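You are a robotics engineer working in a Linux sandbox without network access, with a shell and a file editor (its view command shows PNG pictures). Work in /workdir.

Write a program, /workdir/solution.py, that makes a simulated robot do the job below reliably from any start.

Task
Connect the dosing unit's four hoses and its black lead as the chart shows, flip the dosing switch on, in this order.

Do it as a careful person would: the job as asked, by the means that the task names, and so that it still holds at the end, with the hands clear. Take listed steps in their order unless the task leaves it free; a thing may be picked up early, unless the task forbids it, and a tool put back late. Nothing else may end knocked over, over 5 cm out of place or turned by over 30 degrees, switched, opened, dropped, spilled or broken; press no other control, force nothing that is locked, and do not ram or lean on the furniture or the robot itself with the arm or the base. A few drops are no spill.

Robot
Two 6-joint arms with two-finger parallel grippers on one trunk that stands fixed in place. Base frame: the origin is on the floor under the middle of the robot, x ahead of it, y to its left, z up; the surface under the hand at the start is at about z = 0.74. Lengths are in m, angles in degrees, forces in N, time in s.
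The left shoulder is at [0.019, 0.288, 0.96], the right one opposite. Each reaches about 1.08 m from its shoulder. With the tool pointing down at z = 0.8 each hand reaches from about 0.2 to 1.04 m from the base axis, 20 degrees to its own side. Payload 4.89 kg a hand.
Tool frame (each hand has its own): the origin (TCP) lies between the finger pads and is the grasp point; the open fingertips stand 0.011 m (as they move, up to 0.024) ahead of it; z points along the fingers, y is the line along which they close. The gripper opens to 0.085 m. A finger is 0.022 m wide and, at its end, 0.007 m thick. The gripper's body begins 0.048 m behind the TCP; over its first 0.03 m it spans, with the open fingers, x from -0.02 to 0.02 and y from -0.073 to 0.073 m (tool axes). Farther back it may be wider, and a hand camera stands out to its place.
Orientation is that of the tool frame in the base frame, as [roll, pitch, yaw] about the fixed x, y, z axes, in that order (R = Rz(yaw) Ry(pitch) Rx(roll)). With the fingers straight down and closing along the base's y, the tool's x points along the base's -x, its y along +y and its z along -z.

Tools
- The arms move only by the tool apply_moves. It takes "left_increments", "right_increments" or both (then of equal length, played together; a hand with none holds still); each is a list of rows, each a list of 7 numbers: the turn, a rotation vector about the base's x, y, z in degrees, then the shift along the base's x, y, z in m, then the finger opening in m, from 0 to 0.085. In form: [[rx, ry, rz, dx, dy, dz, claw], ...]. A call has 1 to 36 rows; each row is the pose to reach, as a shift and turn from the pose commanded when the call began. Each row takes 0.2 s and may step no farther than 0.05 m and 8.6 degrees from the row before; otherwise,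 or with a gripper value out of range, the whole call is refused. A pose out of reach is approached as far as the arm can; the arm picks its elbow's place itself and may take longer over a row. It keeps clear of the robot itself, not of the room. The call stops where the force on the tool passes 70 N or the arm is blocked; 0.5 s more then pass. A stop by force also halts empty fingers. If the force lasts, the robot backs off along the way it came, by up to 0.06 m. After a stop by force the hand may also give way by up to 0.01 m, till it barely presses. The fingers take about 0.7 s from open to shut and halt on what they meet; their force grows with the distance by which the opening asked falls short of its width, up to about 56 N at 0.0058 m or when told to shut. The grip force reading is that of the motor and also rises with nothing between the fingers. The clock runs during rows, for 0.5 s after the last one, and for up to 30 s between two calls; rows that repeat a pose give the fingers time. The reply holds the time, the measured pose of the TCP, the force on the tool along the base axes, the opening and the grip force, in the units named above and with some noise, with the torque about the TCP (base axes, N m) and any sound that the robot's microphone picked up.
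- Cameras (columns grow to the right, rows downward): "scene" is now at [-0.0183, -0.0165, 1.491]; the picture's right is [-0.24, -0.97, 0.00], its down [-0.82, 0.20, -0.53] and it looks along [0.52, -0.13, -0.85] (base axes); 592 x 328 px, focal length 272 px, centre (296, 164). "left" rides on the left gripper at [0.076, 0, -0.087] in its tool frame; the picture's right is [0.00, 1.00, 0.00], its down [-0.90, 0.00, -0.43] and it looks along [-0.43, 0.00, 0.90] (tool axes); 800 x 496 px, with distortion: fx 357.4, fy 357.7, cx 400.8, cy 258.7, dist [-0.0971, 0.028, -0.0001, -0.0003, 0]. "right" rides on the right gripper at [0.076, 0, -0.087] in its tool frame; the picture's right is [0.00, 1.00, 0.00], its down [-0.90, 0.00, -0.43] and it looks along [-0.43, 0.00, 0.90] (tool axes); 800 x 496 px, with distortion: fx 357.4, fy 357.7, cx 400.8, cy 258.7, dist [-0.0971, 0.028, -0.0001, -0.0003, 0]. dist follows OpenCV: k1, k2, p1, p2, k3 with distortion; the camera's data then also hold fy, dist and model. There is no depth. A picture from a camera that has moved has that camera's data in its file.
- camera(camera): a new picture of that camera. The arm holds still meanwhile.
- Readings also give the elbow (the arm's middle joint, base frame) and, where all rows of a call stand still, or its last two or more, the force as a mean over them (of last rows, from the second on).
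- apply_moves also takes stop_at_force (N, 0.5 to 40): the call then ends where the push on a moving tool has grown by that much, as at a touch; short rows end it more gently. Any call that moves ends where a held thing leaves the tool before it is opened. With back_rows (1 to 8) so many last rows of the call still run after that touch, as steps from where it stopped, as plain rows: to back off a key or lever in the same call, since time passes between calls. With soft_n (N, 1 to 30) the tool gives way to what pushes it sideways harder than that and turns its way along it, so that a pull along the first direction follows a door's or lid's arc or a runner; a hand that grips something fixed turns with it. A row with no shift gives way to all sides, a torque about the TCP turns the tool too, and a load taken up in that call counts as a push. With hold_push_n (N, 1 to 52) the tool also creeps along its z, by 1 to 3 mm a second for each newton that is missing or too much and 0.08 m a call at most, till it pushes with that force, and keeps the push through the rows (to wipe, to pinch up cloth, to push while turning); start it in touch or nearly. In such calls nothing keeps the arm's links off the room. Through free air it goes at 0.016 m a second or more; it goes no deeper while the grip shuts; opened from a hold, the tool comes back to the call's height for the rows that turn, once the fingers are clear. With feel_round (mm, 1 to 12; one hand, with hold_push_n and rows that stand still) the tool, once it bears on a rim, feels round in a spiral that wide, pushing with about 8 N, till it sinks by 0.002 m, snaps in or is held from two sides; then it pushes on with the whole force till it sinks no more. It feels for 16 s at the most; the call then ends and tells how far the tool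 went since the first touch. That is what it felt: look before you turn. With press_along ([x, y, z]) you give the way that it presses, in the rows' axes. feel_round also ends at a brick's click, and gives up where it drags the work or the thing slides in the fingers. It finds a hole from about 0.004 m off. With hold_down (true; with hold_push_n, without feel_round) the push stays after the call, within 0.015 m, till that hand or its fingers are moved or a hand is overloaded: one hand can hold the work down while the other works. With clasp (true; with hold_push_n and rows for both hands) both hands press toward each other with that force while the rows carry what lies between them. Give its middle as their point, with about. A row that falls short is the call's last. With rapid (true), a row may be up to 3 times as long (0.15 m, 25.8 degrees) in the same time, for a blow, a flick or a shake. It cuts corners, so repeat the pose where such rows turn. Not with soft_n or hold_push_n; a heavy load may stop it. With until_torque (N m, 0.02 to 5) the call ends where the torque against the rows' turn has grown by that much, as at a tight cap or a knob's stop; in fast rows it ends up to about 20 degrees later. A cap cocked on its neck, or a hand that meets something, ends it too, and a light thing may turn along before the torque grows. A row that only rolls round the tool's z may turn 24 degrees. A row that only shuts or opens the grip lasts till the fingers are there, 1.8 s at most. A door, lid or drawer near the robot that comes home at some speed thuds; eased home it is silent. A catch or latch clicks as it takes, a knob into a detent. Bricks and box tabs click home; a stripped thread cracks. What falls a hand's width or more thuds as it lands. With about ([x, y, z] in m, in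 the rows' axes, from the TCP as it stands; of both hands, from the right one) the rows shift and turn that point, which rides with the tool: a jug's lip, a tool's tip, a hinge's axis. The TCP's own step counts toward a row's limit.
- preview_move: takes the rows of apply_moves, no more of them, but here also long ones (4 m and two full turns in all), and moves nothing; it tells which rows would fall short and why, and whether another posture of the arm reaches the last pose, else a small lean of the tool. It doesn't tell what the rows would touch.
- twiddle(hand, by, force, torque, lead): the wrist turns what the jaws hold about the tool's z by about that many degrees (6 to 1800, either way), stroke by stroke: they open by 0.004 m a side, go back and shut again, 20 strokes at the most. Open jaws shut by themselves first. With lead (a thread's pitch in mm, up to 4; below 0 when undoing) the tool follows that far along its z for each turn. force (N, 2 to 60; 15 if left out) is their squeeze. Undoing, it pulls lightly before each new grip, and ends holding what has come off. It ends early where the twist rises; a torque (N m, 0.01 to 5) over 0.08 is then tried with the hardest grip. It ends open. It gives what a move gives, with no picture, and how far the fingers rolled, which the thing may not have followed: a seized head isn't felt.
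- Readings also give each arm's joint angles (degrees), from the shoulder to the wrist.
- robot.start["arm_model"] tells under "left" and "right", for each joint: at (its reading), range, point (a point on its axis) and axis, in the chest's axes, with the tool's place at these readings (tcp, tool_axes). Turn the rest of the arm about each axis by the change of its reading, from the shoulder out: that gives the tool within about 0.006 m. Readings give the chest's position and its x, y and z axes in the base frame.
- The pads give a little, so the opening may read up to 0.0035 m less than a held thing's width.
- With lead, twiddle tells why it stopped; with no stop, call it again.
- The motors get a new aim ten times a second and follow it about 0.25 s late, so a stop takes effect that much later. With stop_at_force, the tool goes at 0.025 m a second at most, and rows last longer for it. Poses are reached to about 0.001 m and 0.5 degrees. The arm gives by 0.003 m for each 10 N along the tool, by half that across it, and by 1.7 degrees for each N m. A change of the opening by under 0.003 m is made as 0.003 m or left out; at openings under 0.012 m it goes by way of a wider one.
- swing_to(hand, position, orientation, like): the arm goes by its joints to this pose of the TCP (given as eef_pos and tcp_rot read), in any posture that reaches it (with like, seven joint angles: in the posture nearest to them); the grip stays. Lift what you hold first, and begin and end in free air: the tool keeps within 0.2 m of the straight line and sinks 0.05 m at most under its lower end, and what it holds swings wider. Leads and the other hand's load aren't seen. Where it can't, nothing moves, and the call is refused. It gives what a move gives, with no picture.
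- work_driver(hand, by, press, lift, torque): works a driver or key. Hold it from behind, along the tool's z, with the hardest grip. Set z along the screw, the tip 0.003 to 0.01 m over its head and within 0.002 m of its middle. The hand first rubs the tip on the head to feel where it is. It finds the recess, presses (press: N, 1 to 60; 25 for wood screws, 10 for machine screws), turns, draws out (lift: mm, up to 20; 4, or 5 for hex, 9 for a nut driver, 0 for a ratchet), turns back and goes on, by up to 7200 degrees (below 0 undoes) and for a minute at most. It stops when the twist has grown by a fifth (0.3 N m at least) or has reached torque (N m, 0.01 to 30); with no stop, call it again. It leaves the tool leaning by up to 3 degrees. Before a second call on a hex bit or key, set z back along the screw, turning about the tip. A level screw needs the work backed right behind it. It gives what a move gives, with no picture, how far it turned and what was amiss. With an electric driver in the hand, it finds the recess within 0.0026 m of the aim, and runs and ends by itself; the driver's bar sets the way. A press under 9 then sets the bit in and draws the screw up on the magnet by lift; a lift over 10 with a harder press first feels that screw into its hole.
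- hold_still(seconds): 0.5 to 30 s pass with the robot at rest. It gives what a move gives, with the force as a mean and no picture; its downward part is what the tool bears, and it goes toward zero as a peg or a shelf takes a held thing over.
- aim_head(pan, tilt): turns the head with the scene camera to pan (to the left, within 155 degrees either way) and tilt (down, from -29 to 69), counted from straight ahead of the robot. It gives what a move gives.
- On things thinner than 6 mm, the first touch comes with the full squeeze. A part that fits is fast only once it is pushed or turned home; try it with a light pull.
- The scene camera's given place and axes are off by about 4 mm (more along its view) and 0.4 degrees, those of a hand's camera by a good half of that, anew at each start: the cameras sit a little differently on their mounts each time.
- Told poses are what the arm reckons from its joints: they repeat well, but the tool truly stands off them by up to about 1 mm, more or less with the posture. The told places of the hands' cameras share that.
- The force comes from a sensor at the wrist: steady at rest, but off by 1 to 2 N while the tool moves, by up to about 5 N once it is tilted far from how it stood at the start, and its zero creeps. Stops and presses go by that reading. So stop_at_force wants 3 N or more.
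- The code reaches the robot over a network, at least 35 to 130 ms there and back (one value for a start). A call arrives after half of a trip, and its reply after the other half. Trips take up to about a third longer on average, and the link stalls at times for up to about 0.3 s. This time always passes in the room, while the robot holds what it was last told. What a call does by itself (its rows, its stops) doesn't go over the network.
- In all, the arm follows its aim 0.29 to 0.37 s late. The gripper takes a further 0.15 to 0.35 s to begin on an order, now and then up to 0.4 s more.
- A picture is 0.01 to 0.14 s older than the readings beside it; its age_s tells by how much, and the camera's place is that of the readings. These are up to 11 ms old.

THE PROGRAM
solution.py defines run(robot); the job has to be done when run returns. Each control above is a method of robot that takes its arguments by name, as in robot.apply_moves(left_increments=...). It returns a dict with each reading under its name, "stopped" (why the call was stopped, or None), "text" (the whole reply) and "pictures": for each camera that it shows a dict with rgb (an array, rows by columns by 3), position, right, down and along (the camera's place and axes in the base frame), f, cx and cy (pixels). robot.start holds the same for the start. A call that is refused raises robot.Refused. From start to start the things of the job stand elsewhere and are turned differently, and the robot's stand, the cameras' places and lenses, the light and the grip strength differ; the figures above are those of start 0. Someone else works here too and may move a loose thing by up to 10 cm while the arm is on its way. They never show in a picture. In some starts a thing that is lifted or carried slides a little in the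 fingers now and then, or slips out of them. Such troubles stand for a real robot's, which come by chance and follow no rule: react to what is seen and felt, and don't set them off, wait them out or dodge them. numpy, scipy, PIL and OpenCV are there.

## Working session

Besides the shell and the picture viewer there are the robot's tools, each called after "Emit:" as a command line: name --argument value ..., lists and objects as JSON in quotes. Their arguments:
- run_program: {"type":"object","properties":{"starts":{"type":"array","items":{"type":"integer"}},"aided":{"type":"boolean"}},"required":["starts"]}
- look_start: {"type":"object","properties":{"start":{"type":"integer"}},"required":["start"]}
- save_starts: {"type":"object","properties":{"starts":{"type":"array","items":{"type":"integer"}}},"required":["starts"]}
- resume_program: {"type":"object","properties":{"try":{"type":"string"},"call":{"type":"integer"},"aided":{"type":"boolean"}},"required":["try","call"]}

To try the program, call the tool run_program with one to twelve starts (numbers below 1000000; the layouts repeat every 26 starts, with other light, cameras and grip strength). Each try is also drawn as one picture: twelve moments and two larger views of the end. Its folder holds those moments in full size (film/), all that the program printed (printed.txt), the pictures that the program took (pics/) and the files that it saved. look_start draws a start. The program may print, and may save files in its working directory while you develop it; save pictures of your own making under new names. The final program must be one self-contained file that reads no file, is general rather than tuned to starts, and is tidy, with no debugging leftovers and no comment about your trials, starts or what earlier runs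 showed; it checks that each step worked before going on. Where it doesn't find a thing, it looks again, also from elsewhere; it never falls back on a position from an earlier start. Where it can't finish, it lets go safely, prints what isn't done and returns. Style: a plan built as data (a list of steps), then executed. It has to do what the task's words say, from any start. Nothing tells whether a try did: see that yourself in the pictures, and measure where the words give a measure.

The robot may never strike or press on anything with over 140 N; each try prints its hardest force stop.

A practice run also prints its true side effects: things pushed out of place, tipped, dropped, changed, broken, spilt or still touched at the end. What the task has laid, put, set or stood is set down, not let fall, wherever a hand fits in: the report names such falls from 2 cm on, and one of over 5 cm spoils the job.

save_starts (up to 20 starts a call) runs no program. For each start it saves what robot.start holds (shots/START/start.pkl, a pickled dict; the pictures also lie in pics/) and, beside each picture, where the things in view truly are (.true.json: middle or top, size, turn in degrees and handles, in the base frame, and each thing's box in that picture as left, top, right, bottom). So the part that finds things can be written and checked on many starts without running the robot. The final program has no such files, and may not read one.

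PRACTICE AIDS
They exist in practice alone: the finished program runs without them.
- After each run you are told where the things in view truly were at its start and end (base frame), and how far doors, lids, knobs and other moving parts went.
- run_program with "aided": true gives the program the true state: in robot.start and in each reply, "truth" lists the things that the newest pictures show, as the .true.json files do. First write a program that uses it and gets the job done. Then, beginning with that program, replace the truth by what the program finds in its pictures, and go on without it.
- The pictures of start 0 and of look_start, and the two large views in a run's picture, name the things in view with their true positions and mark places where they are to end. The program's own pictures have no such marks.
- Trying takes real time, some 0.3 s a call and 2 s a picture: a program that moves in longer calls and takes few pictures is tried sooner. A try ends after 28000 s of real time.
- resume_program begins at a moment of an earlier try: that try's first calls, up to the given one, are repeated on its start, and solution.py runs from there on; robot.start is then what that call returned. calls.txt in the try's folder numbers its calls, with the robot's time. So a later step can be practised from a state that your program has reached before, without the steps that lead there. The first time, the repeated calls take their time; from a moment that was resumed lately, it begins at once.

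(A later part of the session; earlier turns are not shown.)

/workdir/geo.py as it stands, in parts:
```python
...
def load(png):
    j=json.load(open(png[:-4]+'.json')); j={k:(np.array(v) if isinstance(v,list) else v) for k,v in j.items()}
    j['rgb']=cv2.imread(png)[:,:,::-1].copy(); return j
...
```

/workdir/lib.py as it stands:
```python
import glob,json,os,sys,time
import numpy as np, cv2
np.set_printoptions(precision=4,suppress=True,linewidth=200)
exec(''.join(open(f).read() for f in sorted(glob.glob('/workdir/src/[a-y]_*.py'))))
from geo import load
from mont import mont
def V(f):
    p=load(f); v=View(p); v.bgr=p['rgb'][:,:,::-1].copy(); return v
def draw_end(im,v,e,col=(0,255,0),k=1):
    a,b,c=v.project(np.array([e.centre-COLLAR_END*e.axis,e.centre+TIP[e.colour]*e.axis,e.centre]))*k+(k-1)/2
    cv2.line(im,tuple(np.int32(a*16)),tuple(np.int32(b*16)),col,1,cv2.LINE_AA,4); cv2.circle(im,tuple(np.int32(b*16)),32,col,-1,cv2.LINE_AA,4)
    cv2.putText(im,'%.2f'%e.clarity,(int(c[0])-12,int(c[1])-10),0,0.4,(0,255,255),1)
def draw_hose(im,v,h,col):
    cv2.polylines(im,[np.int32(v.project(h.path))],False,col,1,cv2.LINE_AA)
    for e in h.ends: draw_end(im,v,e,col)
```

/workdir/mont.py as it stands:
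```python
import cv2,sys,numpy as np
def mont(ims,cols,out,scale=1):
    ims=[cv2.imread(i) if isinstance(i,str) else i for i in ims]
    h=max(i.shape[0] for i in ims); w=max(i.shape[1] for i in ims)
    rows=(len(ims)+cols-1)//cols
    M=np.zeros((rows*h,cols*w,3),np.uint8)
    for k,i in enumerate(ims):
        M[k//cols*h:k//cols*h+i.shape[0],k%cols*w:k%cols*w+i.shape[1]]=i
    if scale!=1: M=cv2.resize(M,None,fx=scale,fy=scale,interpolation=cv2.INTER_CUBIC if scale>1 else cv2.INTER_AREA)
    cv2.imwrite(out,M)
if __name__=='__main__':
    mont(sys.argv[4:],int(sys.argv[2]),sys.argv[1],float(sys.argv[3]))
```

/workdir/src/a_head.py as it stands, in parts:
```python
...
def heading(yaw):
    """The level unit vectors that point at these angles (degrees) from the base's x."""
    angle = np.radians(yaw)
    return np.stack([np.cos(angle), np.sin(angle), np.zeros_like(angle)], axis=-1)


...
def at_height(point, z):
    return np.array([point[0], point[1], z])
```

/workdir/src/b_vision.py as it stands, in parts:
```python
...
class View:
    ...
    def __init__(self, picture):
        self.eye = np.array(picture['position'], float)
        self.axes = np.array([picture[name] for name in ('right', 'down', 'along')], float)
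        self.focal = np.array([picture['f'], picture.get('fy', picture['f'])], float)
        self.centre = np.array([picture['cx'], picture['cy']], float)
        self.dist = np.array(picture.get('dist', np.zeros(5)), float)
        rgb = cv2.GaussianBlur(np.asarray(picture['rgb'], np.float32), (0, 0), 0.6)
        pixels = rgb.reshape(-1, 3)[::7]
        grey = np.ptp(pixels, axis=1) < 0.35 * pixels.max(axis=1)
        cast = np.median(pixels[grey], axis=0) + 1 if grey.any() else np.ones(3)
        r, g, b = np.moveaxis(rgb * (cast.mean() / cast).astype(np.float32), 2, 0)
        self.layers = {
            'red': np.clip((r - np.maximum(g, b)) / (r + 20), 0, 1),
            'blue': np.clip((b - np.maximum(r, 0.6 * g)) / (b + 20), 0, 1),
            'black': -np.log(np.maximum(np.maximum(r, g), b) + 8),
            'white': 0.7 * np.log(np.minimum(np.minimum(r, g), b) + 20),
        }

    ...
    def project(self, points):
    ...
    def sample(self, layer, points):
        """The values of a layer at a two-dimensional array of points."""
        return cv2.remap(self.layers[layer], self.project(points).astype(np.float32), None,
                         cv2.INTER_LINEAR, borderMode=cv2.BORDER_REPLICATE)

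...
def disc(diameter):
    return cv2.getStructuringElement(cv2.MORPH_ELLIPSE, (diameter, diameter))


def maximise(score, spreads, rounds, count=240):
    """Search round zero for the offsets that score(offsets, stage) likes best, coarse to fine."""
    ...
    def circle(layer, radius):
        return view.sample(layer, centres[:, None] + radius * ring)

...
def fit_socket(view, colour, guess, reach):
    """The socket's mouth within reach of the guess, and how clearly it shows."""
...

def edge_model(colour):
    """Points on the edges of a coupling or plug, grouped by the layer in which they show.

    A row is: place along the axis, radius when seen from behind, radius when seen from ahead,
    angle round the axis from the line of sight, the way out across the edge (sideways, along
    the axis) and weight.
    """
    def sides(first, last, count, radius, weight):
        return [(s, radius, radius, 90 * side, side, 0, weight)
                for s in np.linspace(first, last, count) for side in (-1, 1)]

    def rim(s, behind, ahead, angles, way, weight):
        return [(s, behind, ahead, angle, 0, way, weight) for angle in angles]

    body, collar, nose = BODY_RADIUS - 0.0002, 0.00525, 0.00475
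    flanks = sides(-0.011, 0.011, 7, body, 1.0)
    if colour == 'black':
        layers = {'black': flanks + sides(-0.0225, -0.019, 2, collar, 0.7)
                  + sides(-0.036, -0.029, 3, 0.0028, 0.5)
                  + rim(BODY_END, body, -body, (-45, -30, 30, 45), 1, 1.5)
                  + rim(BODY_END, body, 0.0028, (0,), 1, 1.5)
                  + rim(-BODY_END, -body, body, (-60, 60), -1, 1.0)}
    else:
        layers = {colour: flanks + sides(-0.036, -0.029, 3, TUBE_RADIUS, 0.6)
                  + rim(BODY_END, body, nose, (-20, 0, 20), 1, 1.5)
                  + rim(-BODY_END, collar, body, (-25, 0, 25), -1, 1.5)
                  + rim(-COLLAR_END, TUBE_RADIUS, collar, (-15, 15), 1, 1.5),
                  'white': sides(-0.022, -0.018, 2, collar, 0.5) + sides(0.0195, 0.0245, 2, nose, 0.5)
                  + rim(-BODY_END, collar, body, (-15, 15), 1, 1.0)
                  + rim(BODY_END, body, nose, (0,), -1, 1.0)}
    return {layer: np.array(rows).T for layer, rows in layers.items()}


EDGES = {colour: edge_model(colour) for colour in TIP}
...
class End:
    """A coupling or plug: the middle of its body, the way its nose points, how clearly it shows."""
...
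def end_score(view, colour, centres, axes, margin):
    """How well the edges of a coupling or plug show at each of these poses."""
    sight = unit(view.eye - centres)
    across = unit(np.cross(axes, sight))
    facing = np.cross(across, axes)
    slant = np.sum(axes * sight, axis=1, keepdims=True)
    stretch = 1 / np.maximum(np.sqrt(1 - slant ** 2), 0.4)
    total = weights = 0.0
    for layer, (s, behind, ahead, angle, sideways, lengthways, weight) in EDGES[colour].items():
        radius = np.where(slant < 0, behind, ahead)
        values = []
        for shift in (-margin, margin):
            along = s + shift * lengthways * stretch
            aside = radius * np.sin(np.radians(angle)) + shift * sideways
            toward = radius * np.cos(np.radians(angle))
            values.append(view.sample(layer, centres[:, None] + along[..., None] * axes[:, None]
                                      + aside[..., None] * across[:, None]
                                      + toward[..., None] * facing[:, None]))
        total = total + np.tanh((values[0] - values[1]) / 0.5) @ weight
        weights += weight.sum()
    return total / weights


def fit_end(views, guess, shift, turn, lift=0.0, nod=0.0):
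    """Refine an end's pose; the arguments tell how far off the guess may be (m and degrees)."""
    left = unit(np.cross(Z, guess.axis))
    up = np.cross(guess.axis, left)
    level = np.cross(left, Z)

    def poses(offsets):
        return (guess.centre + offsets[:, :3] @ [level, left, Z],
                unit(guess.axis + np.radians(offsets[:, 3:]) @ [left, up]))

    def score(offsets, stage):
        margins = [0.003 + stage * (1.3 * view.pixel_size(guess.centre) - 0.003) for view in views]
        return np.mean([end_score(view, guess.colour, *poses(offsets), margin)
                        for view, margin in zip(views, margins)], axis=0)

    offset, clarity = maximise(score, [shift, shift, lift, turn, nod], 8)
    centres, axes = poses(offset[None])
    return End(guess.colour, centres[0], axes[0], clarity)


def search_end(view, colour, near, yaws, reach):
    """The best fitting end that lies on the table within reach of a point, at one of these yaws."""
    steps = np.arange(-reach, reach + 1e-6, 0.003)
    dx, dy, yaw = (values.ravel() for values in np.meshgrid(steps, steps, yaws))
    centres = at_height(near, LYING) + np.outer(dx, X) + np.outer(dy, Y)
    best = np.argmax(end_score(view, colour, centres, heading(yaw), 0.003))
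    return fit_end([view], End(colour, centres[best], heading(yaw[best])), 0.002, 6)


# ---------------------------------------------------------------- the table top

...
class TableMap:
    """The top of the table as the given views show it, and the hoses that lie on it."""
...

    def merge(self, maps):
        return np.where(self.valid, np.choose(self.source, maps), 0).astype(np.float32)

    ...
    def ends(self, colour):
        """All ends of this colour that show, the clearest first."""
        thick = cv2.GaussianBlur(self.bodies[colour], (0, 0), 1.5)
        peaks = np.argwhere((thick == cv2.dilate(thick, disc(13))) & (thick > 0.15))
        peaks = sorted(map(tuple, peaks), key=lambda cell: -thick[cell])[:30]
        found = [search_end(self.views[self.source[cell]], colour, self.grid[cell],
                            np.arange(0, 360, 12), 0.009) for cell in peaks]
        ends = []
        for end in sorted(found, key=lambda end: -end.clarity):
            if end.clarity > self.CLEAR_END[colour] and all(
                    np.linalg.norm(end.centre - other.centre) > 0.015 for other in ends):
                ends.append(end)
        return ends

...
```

View /workdir/v/a.png

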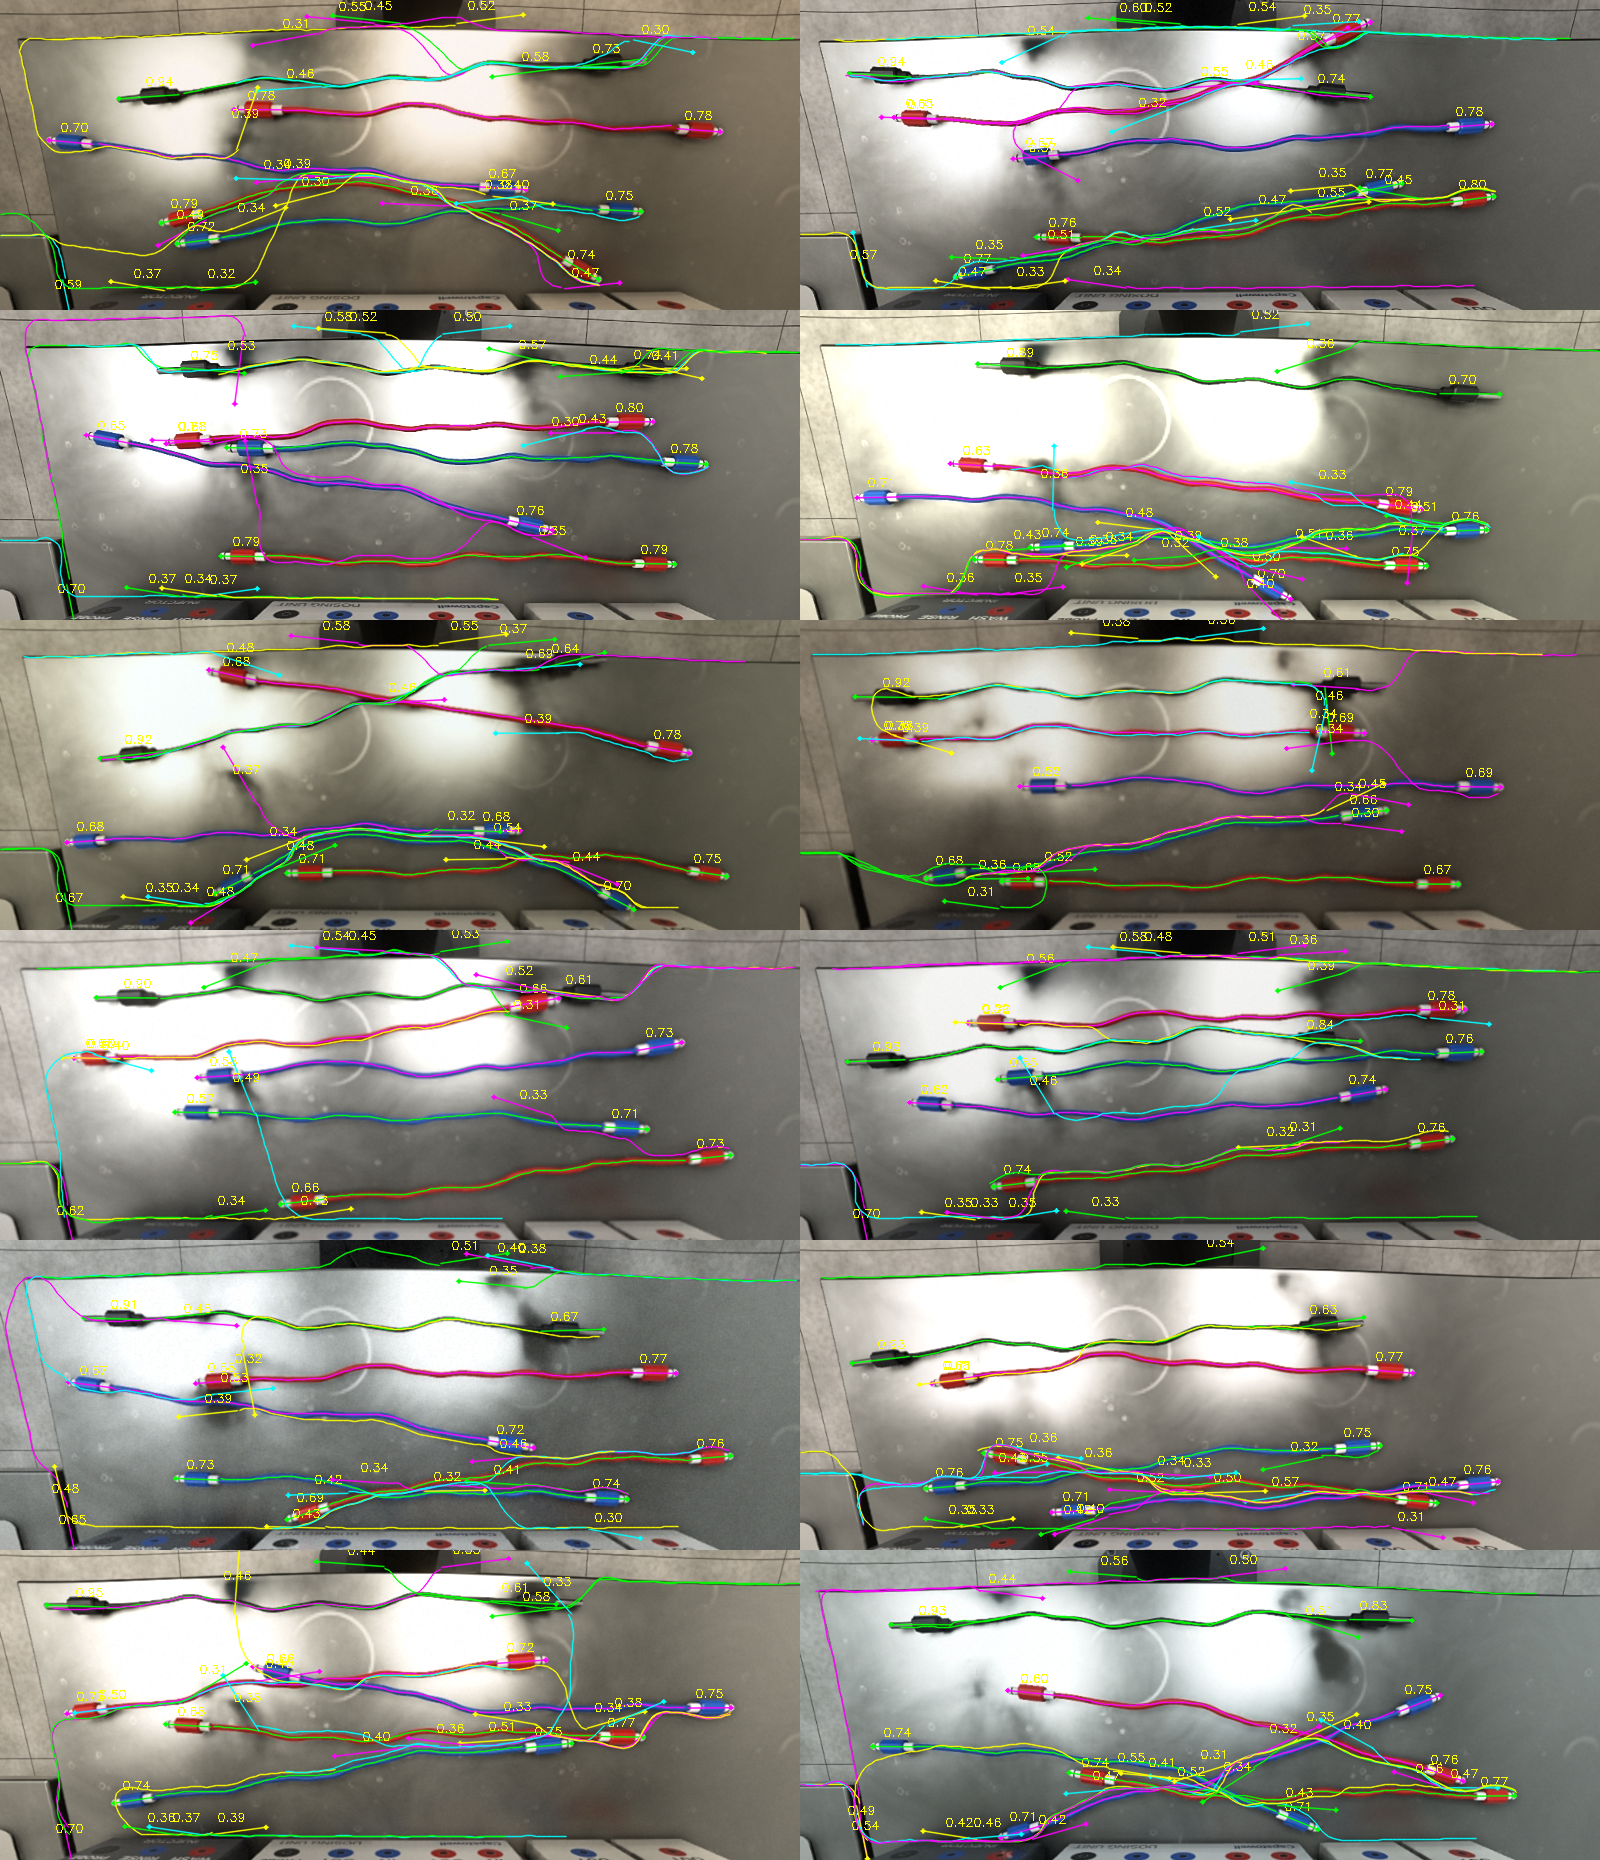

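```bash
cd /workdir; python3 - <<'E'
from lib import *
ims=[]
for s in range(26,38):
    d=f'runs/010_start{s}'; T=json.load(open(d+'/truth.json'))
    top=V(sorted(glob.glob(d+'/pics/*_left.png'))[2])
    for t in T:
        if t['name']=='black plug':
            u,v=np.int32(top.project(np.array(t['centre']))); im=cv2.copyMakeBorder(top.bgr,60,60,60,60,0)
            ims.append(im[v+60-25:v+60+25,u+60-55:u+60+55])
mont(ims,6,'v/a.png',2.5)
E
```

```text
(no output)
```

View /workdir/v/a.png

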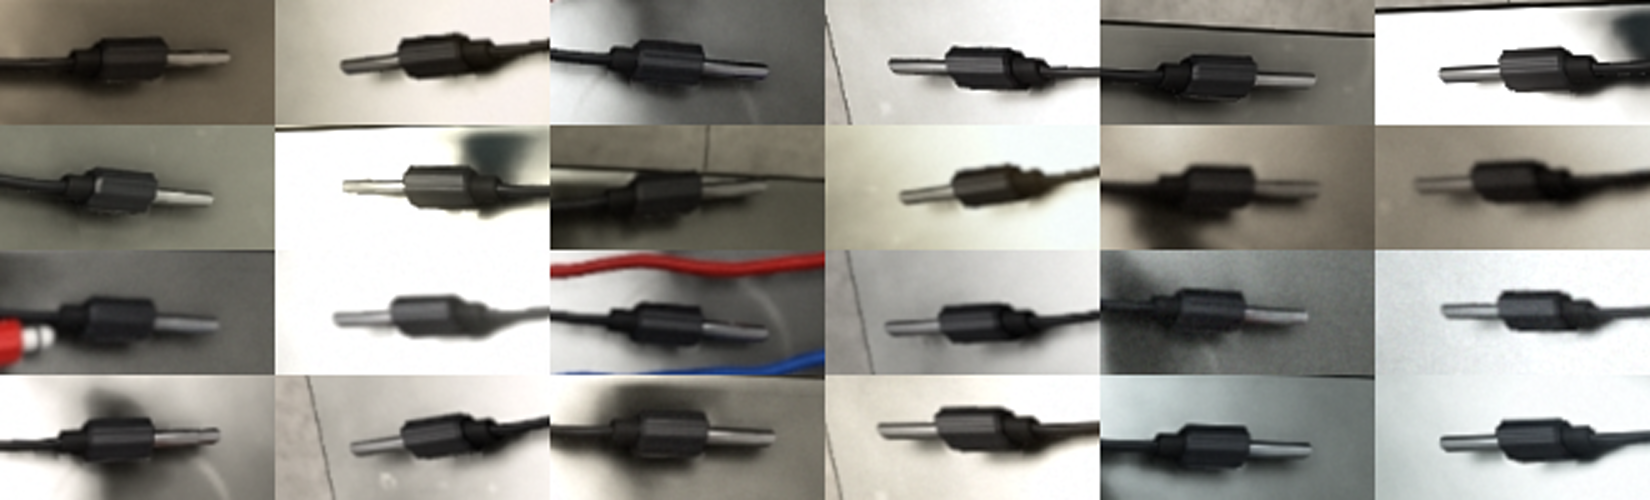

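```bash
cd /workdir; python3 - <<'E'
s=open('src/b_vision.py').read()
a=s.index('def edge_model'); b=s.index('EDGES = ')
s=s[:a]+'''def edge_model(colour):
    """The edges of a coupling or plug, as groups of points: (layer, sign of the step, points).

    A point is: place along the axis, radius when seen from behind, radius when seen from ahead,
    angle round the axis from the line of sight, and the way across the edge (sideways, lengthways).
    A sign of 0 stands for an edge that may be lighter or darker than what lies beside it.
    """
    def side(first, last, count, radius, ways=(-1, 1)):
        return [(s, radius, radius, 90 * way, way, 0)
                for s in np.linspace(first, last, count) for way in ways]

    def rim(s, behind, ahead, angles, way):
        return [(s, behind, ahead, angle, 0, way) for angle in angles]

    body, collar, nose, pin = BODY_RADIUS - 0.0002, 0.00525, 0.00475, 0.00275
    groups = [(colour, 1, side(-0.011, 0.011, 7, body, [way])) for way in (-1, 1)]
    if colour == 'black':
        groups += [(colour, 1, side(-0.0225, -0.019, 2, collar) + side(-0.036, -0.029, 2, pin)
                    + rim(-BODY_END, -body, body, (-60, 60), -1)),
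                   (colour, 1, rim(BODY_END, body, -body, (-45, -30, 30, 45), 1)
                    + rim(BODY_END, body, pin, (-10, 10), 1)),
                   (colour, 0, side(0.026, 0.041, 4, pin))]
    else:
        groups += [(colour, 1, side(-0.036, -0.029, 3, TUBE_RADIUS)
                    + rim(-COLLAR_END, TUBE_RADIUS, collar, (-15, 15), 1)),
                   (colour, 1, rim(BODY_END, body, nose, (-20, 0, 20), 1)),
                   (colour, 1, rim(-BODY_END, collar, body, (-25, 0, 25), -1)),
                   ('white', 1, side(-0.022, -0.018, 2, collar) + side(0.0195, 0.0245, 2, nose)
                    + rim(-BODY_END, collar, body, (-15, 15), 1) + rim(BODY_END, body, nose, (-10, 10), -1))]
    return [(layer, sign, np.array(points).T) for layer, sign, points in groups]


'''+s[b:]
a=s.index('    total = weights = 0.0'); b=s.index('def fit_end')
s=s[:a]+'''    merits = []
    for layer, sign, (s, behind, ahead, angle, sideways, lengthways) in EDGES[colour]:
        radius = np.where(slant < 0, behind, ahead)
        middle = (centres[:, None] + s[:, None] * axes[:, None]
                  + (radius * np.sin(np.radians(angle)))[..., None] * across[:, None]
                  + (radius * np.cos(np.radians(angle)))[..., None] * facing[:, None])
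        out = margin * (sideways[:, None] * across[:, None] + lengthways[:, None] * (stretch * axes)[:, None])
        step = view.sample(layer, middle - out) - view.sample(layer, middle + out)
        merits.append(np.tanh((step if sign else np.abs(step)) / 0.35).mean(axis=1))
    return 0.6 * np.mean(merits, axis=0) + 0.4 * np.min(merits, axis=0)


'''+s[b:]
s=s.replace('''        self.layers = {
''','''        dark = -np.log(np.maximum(np.maximum(r, g), b) + 8)
        self.layers = {
''').replace('''            'black': -np.log(np.maximum(np.maximum(r, g), b) + 8),
''','''            'black': 1.5 * dark - 0.75 * cv2.GaussianBlur(dark, (0, 0), 5),
''')
s=s.replace('''
    def merge(self''','''        coloured = cv2.dilate(np.maximum(self.tubes['red'], self.tubes['blue']), disc(5))
        self.tubes['black'] *= 1 - 0.7 * coloured
        self.bodies['black'] *= np.maximum(self.bodies['red'], self.bodies['blue']) < 0.1

    def merge(self''')
open('src/b_vision.py','w').write(s)
E
cat > t1.py <<'E'
from lib import *
ims=[]
for s in range(26,38):
    d=f'runs/010_start{s}'; T=json.load(open(d+'/truth.json')); sw=[t['pivot'] for t in T if 'pivot' in t][0]
    L=sorted(glob.glob(d+'/pics/*_left.png')); top=V(L[2]); row=np.array(sw)-[0.061,0,0]
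    t=time.time()
    m=TableMap([top],row,lambda P:((P[...,0]<row[0]-0.008)|(P[...,1]>row[1]+0.47))&(P[...,0]>row[0]-0.30)&(P[...,1]>row[1]-0.285))
    im=top.bgr.copy(); out=[]
    for c in TIP:
        m.CLEAR_END[c]=0.2
        tr=[];fa=[]
        for e in m.ends(c):
            cc=e.centre+e.axis*(TIP[c]-COLLAR_END)/2
            dd=min((np.array(t_['centre'])-cc for t_ in T if t_['name'] in (c+' coupling',c+' plug')),key=np.linalg.norm)
            (tr if np.linalg.norm(dd)<0.01 else fa).append('%.2f'%e.clarity)
        out.append(c+' '+' '.join(tr)+' | '+' '.join(fa[:4]))
    print(s,'%.1fs'%(time.time()-t),'   '.join(out))
E
python3 t1.py
```

```text
26 1.9s red 0.87 0.86 0.83 0.80 |    blue 0.87 0.85 0.79 0.74 |    black 0.93 | 0.56 0.53 0.47 0.45
27 1.9s red 0.90 0.88 0.84 0.48 |    blue 0.88 0.88 0.88 0.61 |    black 0.88 0.72 | 0.64 0.55 0.52 0.50
28 1.9s red 0.90 0.89 0.88 0.63 |    blue 0.88 0.87 0.75 0.43 |    black 0.83 | 0.72 0.55 0.46 0.41
29 2.0s red 0.90 0.89 0.84 0.50 |    blue 0.87 0.86 0.83 0.67 | 0.31 0.23   black 0.86 0.78 | 0.49 0.45 0.45 0.45
30 2.0s red 0.89 0.87 0.83 0.65 |    blue 0.83 0.81 0.80 0.70 | 0.27   black 0.91 0.68 | 0.60 0.59 0.56 0.55
31 1.9s red 0.81 0.78 0.78 0.63 | 0.26   blue 0.82 0.82 0.79 0.52 |    black 0.87 | 0.63 0.52 0.51 0.47
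32 2.0s red 0.84 0.79 0.78 0.54 | 0.30   blue 0.86 0.84 0.55 0.54 |    black 0.93 | 0.66 0.51 0.47 0.44
33 1.9s red 0.89 0.87 0.86 0.50 |    blue 0.88 0.86 0.58 0.49 |    black 0.92 0.87 0.48 | 0.59 0.41 0.38 0.38
34 1.9s red 0.88 0.87 0.81 0.67 |    blue 0.85 0.85 0.84 0.57 |    black 0.90 0.73 | 0.63 0.51 0.51 0.49
35 1.8s red 0.88 0.87 0.82 0.56 |    blue 0.87 0.87 0.86 0.83 |    black 0.93 0.48 | 0.50 0.48 0.46 0.45
36 1.9s red 0.88 0.73 0.67 0.60 |    blue 0.87 0.86 0.84 0.62 |    black 0.93 | 0.60 0.56 0.53 0.44
37 2.0s red 0.88 0.88 0.86 0.51 |    blue 0.86 0.84 0.80 0.76 | 0.28   black 0.93 0.88 | 0.59 0.57 0.52 0.51
```

```bash
cd /workdir; python3 - <<'E'
s=open('src/b_vision.py').read()
a=s.index("    if colour == 'black':\n        groups +="); b=s.index('    return [(layer, sign, np.array')
s=s[:a]+'''    if colour == 'black':
        groups += [(colour, 1, side(-0.0225, -0.019, 2, collar) + side(-0.040, -0.029, 3, pin)),
                   (colour, 1, rim(BODY_END, body, -body, (-45, -30, 30, 45), 1)),
                   (colour, 1, rim(BODY_END + 0.001, body, pin, (-10, 0, 10), 1)),
                   (colour, 0, side(0.026, 0.041, 4, pin) + rim(TIP[colour], pin, -pin, (0,), 1))]
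    else:
        groups += [(colour, 1, side(-0.036, -0.029, 3, TUBE_RADIUS)
                    + rim(-COLLAR_END, TUBE_RADIUS, collar, (-15, 15), 1)),
                   (colour, 1, rim(BODY_END, body, nose, (-20, 0, 20), 1)),
                   (colour, 1, rim(-BODY_END, collar, body, (-25, 0, 25), -1)),
                   ('white', 0, side(-0.022, -0.018, 2, collar) + side(0.0195, 0.0245, 2, nose)
                    + rim(-BODY_END, collar, body, (-15, 15), 1) + rim(BODY_END, body, nose, (-10, 10), 1))]
'''+s[b:]
a=s.index('    best = np.argmax(end_score'); b=s.index('# ---------------------------------------------------------------- the table top')
s=s[:a]+'''    scores = end_score(view, colour, centres, heading(yaw), 0.003)
    best = np.argmax(scores)
    turned = np.argmax(np.where(heading(yaw) @ heading(yaw[best]) < 0, scores, -1))
    return max((fit_end([view], End(colour, centres[k], heading(yaw[k])), 0.002, 6)
                for k in {best, turned} if scores[k] > scores[best] - 0.3), key=lambda end: end.clarity)


'''+s[b:]
s=s.replace("np.arange(0, 360, 12), 0.009)","np.arange(0, 360, 12), 0.012)")
open('src/b_vision.py','w').write(s)
E
python3 t1.py
```

```text
26 3.6s red 0.87 0.86 0.83 0.81 |    blue 0.87 0.85 0.80 0.79 |    black 0.99 0.73 0.25 | 0.48 0.48 0.44 0.42
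27 3.4s red 0.90 0.88 0.84 0.84 |    blue 0.88 0.88 0.87 0.77 |    black 0.90 0.65 | 0.65 0.53 0.49 0.46
28 3.4s red 0.90 0.89 0.88 0.84 |    blue 0.88 0.87 0.81 0.78 |    black 0.95 0.81 0.34 | 0.53 0.53 0.50 0.45
29 3.4s red 0.90 0.89 0.84 0.72 |    blue 0.87 0.86 0.83 0.78 | 0.33 0.30   black 0.90 0.78 | 0.47 0.46 0.42 0.41
30 3.7s red 0.89 0.87 0.83 0.79 |    blue 0.83 0.81 0.80 0.74 | 0.30 0.30   black 0.96 0.70 | 0.62 0.59 0.54 0.53
31 3.5s red 0.81 0.78 0.78 0.74 | 0.31   blue 0.82 0.82 0.79 0.60 |    black 0.89 0.79 | 0.51 0.49 0.47 0.44
32 3.4s red 0.84 0.79 0.78 0.73 | 0.38   blue 0.86 0.84 0.72 0.68 |    black 0.96 0.67 | 0.50 0.50 0.46 0.42
33 3.2s red 0.89 0.87 0.86 0.76 |    blue 0.88 0.86 0.78 0.75 |    black 0.93 0.85 | 0.57 0.46 0.40 0.39
34 3.1s red 0.88 0.87 0.81 0.73 |    blue 0.85 0.85 0.84 0.75 |    black 0.93 0.71 | 0.63 0.53 0.50 0.47
35 3.2s red 0.88 0.87 0.82 0.80 |    blue 0.87 0.87 0.86 0.83 |    black 0.94 0.58 | 0.48 0.42 0.42 0.42
36 3.4s red 0.88 0.80 0.78 0.74 |    blue 0.87 0.86 0.84 0.74 |    black 0.85 | 0.61 0.57 0.50 0.49
37 3.5s red 0.88 0.88 0.86 0.71 |    blue 0.86 0.84 0.81 0.80 | 0.30   black 0.95 0.86 | 0.62 0.49 0.48 0.46
```

```bash
cd /workdir; cat > t2.py <<'E'
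from lib import *
ims=[]
for s in (27,30,34,35,36,37):
    d=f'runs/010_start{s}'; T=json.load(open(d+'/truth.json')); sw=[t['pivot'] for t in T if 'pivot' in t][0]
    L=sorted(glob.glob(d+'/pics/*_left.png')); top=V(L[2]); row=np.array(sw)-[0.061,0,0]
    m=TableMap([top],row,lambda P:((P[...,0]<row[0]-0.008)|(P[...,1]>row[1]+0.47))&(P[...,0]>row[0]-0.30)&(P[...,1]>row[1]-0.285))
    im=top.bgr.copy(); m.CLEAR_END['black']=0.5
    for e in m.ends('black'): draw_end(im,top,e)
    ims.append(im[:310])
mont(ims,2,'v/a.png')
E
python3 t2.py
```

```text
(no output)
```

View /workdir/v/a.png

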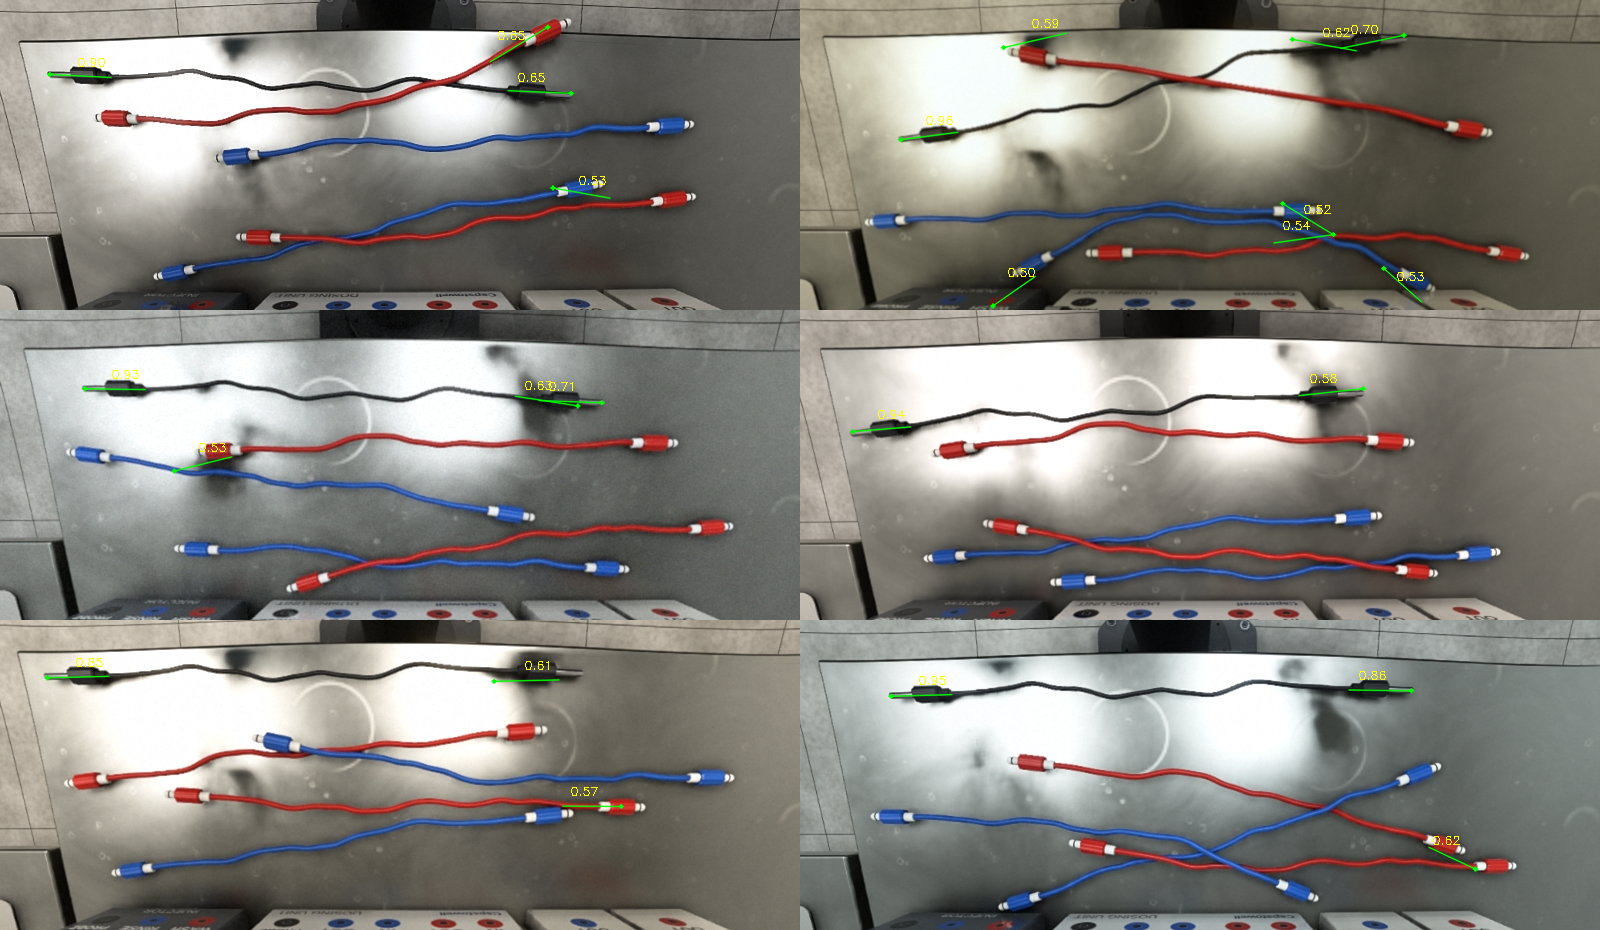

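```bash
cd /workdir; python3 mont.py v/a.png 3 0.66 runs/005_start0/pics/0{07,10,12,15,17,19}_left.png; for k in 07 10 12 15 17 19; do cut -c1-150 runs/005_start0/pics/0${k}_left.json; echo; done; grep -n -i "preview" -A6 runs/*/printed.txt | head -40 | cut -c1-400
```

```text
{"position": [0.3155, 0.1634, 0.8222], "right": [-0.9995, 0.0299, -0.0002], "down": [0.0207, 0.697, 0.7167], "along": [0.0216, 0.7164, -0.6974], "f": 

{"position": [0.3154, 0.1634, 0.8223], "right": [-0.9995, 0.03, -0.0003], "down": [0.0207, 0.697, 0.7167], "along": [0.0217, 0.7164, -0.6973], "f": 35

{"position": [0.3153, 0.1634, 0.9028], "right": [-0.9995, 0.0294, -0.0006], "down": [0.0201, 0.6971, 0.7166], "along": [0.0215, 0.7164, -0.6975], "f":

{"position": [0.3138, 0.244, 0.8892], "right": [0.0026, 1.0, -0.0046], "down": [0.6985, 0.0016, 0.7156], "along": [0.7156, -0.005, -0.6985], "f": 357.

{"position": [0.3553, 0.2446, 0.8597], "right": [0.0018, 1.0, -0.0026], "down": [0.7048, 0.0006, 0.7094], "along": [0.7094, -0.0031, -0.7048], "f": 35

{"position": [0.3685, 0.2445, 0.8602], "right": [0.0008, 1.0, -0.0016], "down": [0.7072, 0.0006, 0.707], "along": [0.707, -0.0016, -0.7072], "f": 357.
```

View /workdir/v/a.png

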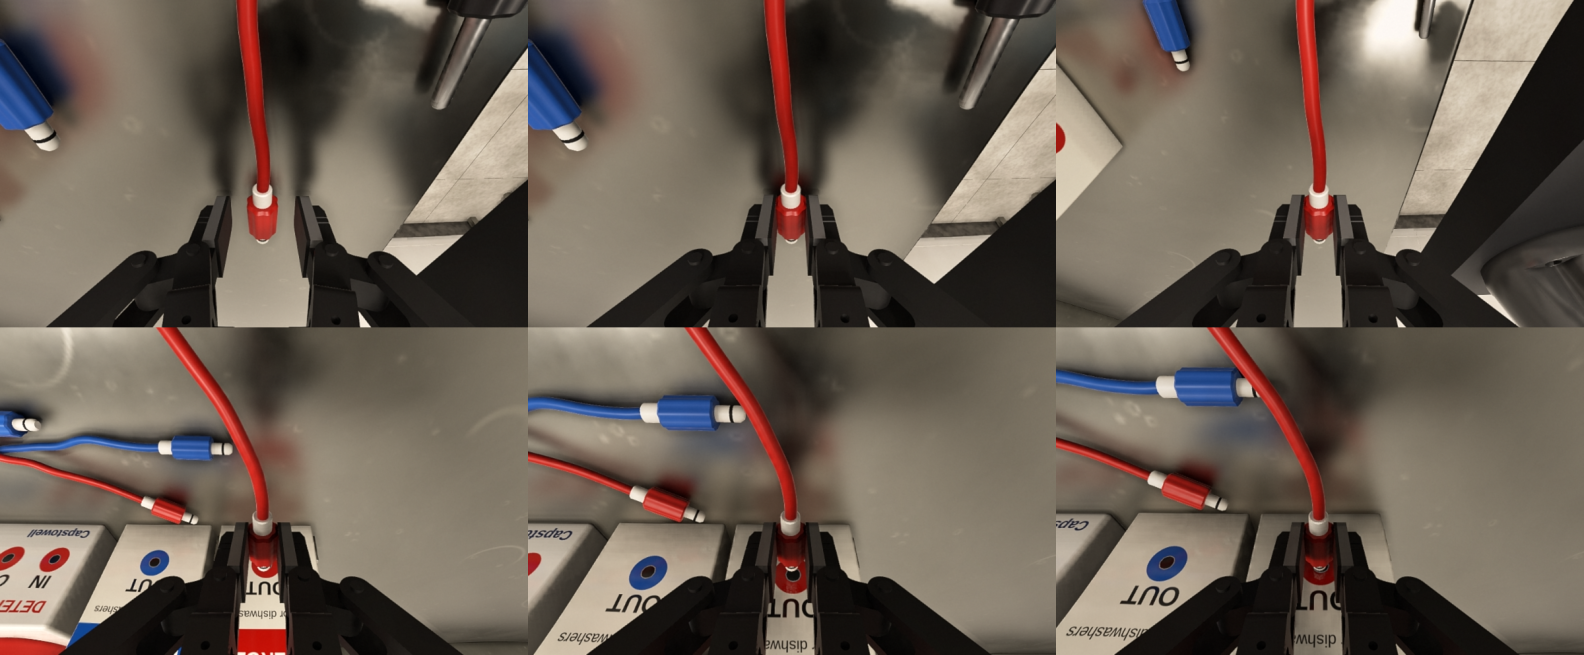

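```bash
cd /workdir; cat > t3.py <<'E'
from lib import *
import pickle
def finger_edges(half):
    pts=[];outs=[]
    tip,w,th=0.011,0.011,0.0065
    for sd in (-1,1):
        for y in (half+0.0015,half+0.0033,half+0.005): pts.append((w,sd*y,tip)); outs.append((0.7,0,0.7))
        for x in np.linspace(-0.008,0.008,4): pts.append((x,sd*half,tip)); outs.append((0,-sd*0.9,0.45))
        for z in np.linspace(-0.022,0.007,5): pts.append((-w,sd*half,z)); outs.append((-0.6,-sd*0.8,0))
        for z in (0.005,0.007,0.009): pts.append((w,sd*(half+th),z)); outs.append((0.3,sd*0.95,0))
    return np.array(pts),np.array(outs)
def toolframe(v):
    Rc=np.array([[0,1,0],[-0.9026,0,-0.4305],[-0.4305,0,0.9026]])
    R=v.axes.T@Rc   # tool axes in base (columns)
    return v.eye-R@[0.076,0,-0.087],R
def cal(v):
    p,R=toolframe(v); P,O=finger_edges(0.0425); P=p+P@R.T; O=O@R.T
    def score(off,stage):
        m=0.003+stage*(0.0005-0.003); Q=P[None]-(off@R.T)[:,None]
        return np.tanh((v.sample('black',Q-m*O)-v.sample('black',Q+m*O))/1.0).mean(1)
    off,q=maximise(score,[0.002]*3,8)
    return off,q,R,P
if __name__=='__main__':
  ims=[]
  for s in range(26,38):
    d=f'runs/010_start{s}'; T=json.load(open(d+'/truth.json')); sw=np.array([t['pivot'] for t in T if 'pivot' in t][0])
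    L=sorted(glob.glob(d+'/pics/*_left.png')); R_=sorted(glob.glob(d+'/pics/*_right.png'))
    out=[]
    for f in (L[0],L[1],L[2],R_[0],R_[1]):
        v=V(f); off,q,R,P=cal(v); out.append('%s %.2f'%(np.round(off*1e3,1),q))
        if f in(L[1],R_[1]):
            n,(c,u)=list(SOCKETS.items())[2 if f==L[1] else 7]; g=at_height(sw-[0.061,0,0]+u*Y,SOCKET_HEIGHT)
            a=fit_socket(v,c,g,0.01)[0]-g
            if s<30:
                im=cv2.resize(v.bgr,None,fx=4,fy=4,interpolation=cv2.INTER_CUBIC)
                for x in v.project(P-R@off): cv2.circle(im,tuple(np.int32(x*4+1.5)),2,(0,255,0),-1)
                ims.append(np.hstack([im[1220:1800,880:1160],im[1220:1800,2050:2350]]))
            v.eye=v.eye+R@off; b=fit_socket(v,c,g,0.01)[0]-g
            out.append('SOCK %s->%s'%(np.round(a[:2]*1e3,1),np.round(b[:2]*1e3,1)))
    print(s,' '.join(out))
  mont(ims,4,'v/a.png',0.7)
E
python3 t3.py; python3 -c "
import pickle,numpy as np
st=pickle.load(open('/workdir/shots/0/start.pkl','rb'));p=st['pictures']['left'];print(p['position'],p['right'],p['down'],p['along'],st['left_eef_pos'])"
```

```text
26 [ 0.1 -1.   4. ] 0.46 [-0.  -1.   4.8] 0.56 SOCK [1.  2.7]->[-0.7  2.6] [ 3.3 -2.6  1.2] 0.25 [-4.4  0.5  3.3] 0.53 [-3.4  0.5  3.2] 0.43 SOCK [-5.7 -1.6]->[-2.4 -1.1]
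27 [ 3.  -0.1 -0.9] 0.51 [ 3.4 -0.1  0.2] 0.55 SOCK [2.1 1.6]->[-2.3  1.6] [ 2.5 -0.1 -1.6] 0.55 [-0.6 -1.9 -0. ] 0.43 [-1.3 -2.1  0.8] 0.57 SOCK [-3.3  2.5]->[-2.   0.4]
28 [0.7 1.2 0.8] 0.55 [1.  1.3 1.7] 0.54 SOCK [4.8 0.3]->[2.9 1.7] [1.  1.  0.8] 0.45 [0.1 0.9 5.4] 0.57 [0.2 0.9 5.9] 0.59 SOCK [ 5.2 -0.5]->[ 2.8 -0.5]
29 [ 0.9  2.9 -1.8] 0.47 [ 1.   3.  -0.6] 0.53 SOCK [0.  0.6]->[-1.1  3.5] [ 1.   2.7 -2.1] 0.43 [-1.9  2.2  0.5] 0.68 [-1.9  2.2  1. ] 0.57 SOCK [-2.9 -1.8]->[-0.9  0.4]
30 [-0.3  2.3 -3.3] 0.34 [-0.4  2.3 -2.1] 0.52 SOCK [0.6 1.7]->[1.8 3.9] [ 1.   1.7 -3.4] 0.32 [0.9 1.4 1. ] 0.41 [-0.1  1.2  2. ] 0.58 SOCK [-0.7  0.8]->[-1.3  1.7]
31 [-1.4  0.9  6.8] 0.41 [-1.6  0.5  7.7] 0.58 SOCK [ 2.6 -2. ]->[ 0.9 -2. ] [-1.3  0.4  7.2] 0.37 [-2.4 -1.9  6.1] 0.54 [-2.3 -1.9  6.1] 0.53 SOCK [2.7 2.8]->[ 2.8 -0.7]
32 [ 4.   2.  -0.5] 0.36 [1.  0.4 3.9] 0.53 SOCK [3.5 0.4]->[0.8 1.2] [0.6 0.2 2.3] 0.46 [ 1.5 -0.4 -0.5] 0.56 [ 1.3 -0.5  0.4] 0.63 SOCK [3.3 0.3]->[ 1.5 -0.4]
33 [ 1.8 -1.7  2.6] 0.47 [ 1.8 -2.   3.8] 0.55 SOCK [6.4 1.1]->[ 2.7 -0.6] [ 1.6 -2.   3.1] 0.38 [-0.5  2.6  3.2] 0.47 [-1.3  2.   4.3] 0.61 SOCK [ 0.3 -1.6]->[ 0.5 -0.1]
34 [ 0.8  1.1 -1.6] 0.58 [ 0.9  1.2 -1. ] 0.55 SOCK [-1.8 -1.8]->[-2.4 -0.6] [ 1.5  0.8 -2.7] 0.38 [-1.1  1.6  2.5] 0.54 [-0.7  1.7  2.9] 0.61 SOCK [-1.2 -3.3]->[-2. -2.]
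35 [-0.1 -0.3 -0.9] 0.59 [ 0.3 -0.3 -0.7] 0.45 SOCK [-1.   2.6]->[-1.1  2.3] [ 0.6 -0.6 -0.9] 0.40 [ 0.9 -0.6 -0.7] 0.51 [ 1.2 -0.7  0. ] 0.53 SOCK [ 1.1 -0.2]->[-0.5 -1.1]
36 [ 1.  -0.7  2.9] 0.35 [-0.8 -1.7  5.2] 0.55 SOCK [-1.   0.3]->[-1.9 -1. ] [ 4.8 -2.   2. ] 0.09 [0.2 0.1 0.7] 0.47 [-0.1 -0.   2.1] 0.61 SOCK [1.6 0.5]->[0.9 0.2]
37 [ 1.7  0.2 -1.5] 0.52 [ 1.9  0.2 -0.3] 0.54 SOCK [ 3.1 -0.6]->[ 0.8 -0.5] [ 1.7  0.2 -1.3] 0.49 [ 0.8 -1.6  0.6] 0.53 [ 0.6 -1.7  1.5] 0.61 SOCK [0.6 1.1]->[-0.7 -1.1]
[0.4686 0.1263 1.2043] [-1.2e-03  1.0e+00 -7.0e-04] [0.9027 0.0014 0.4304] [ 4.304e-01 -1.000e-04 -9.027e-01] [0.5459, 0.1266, 1.1172]
```

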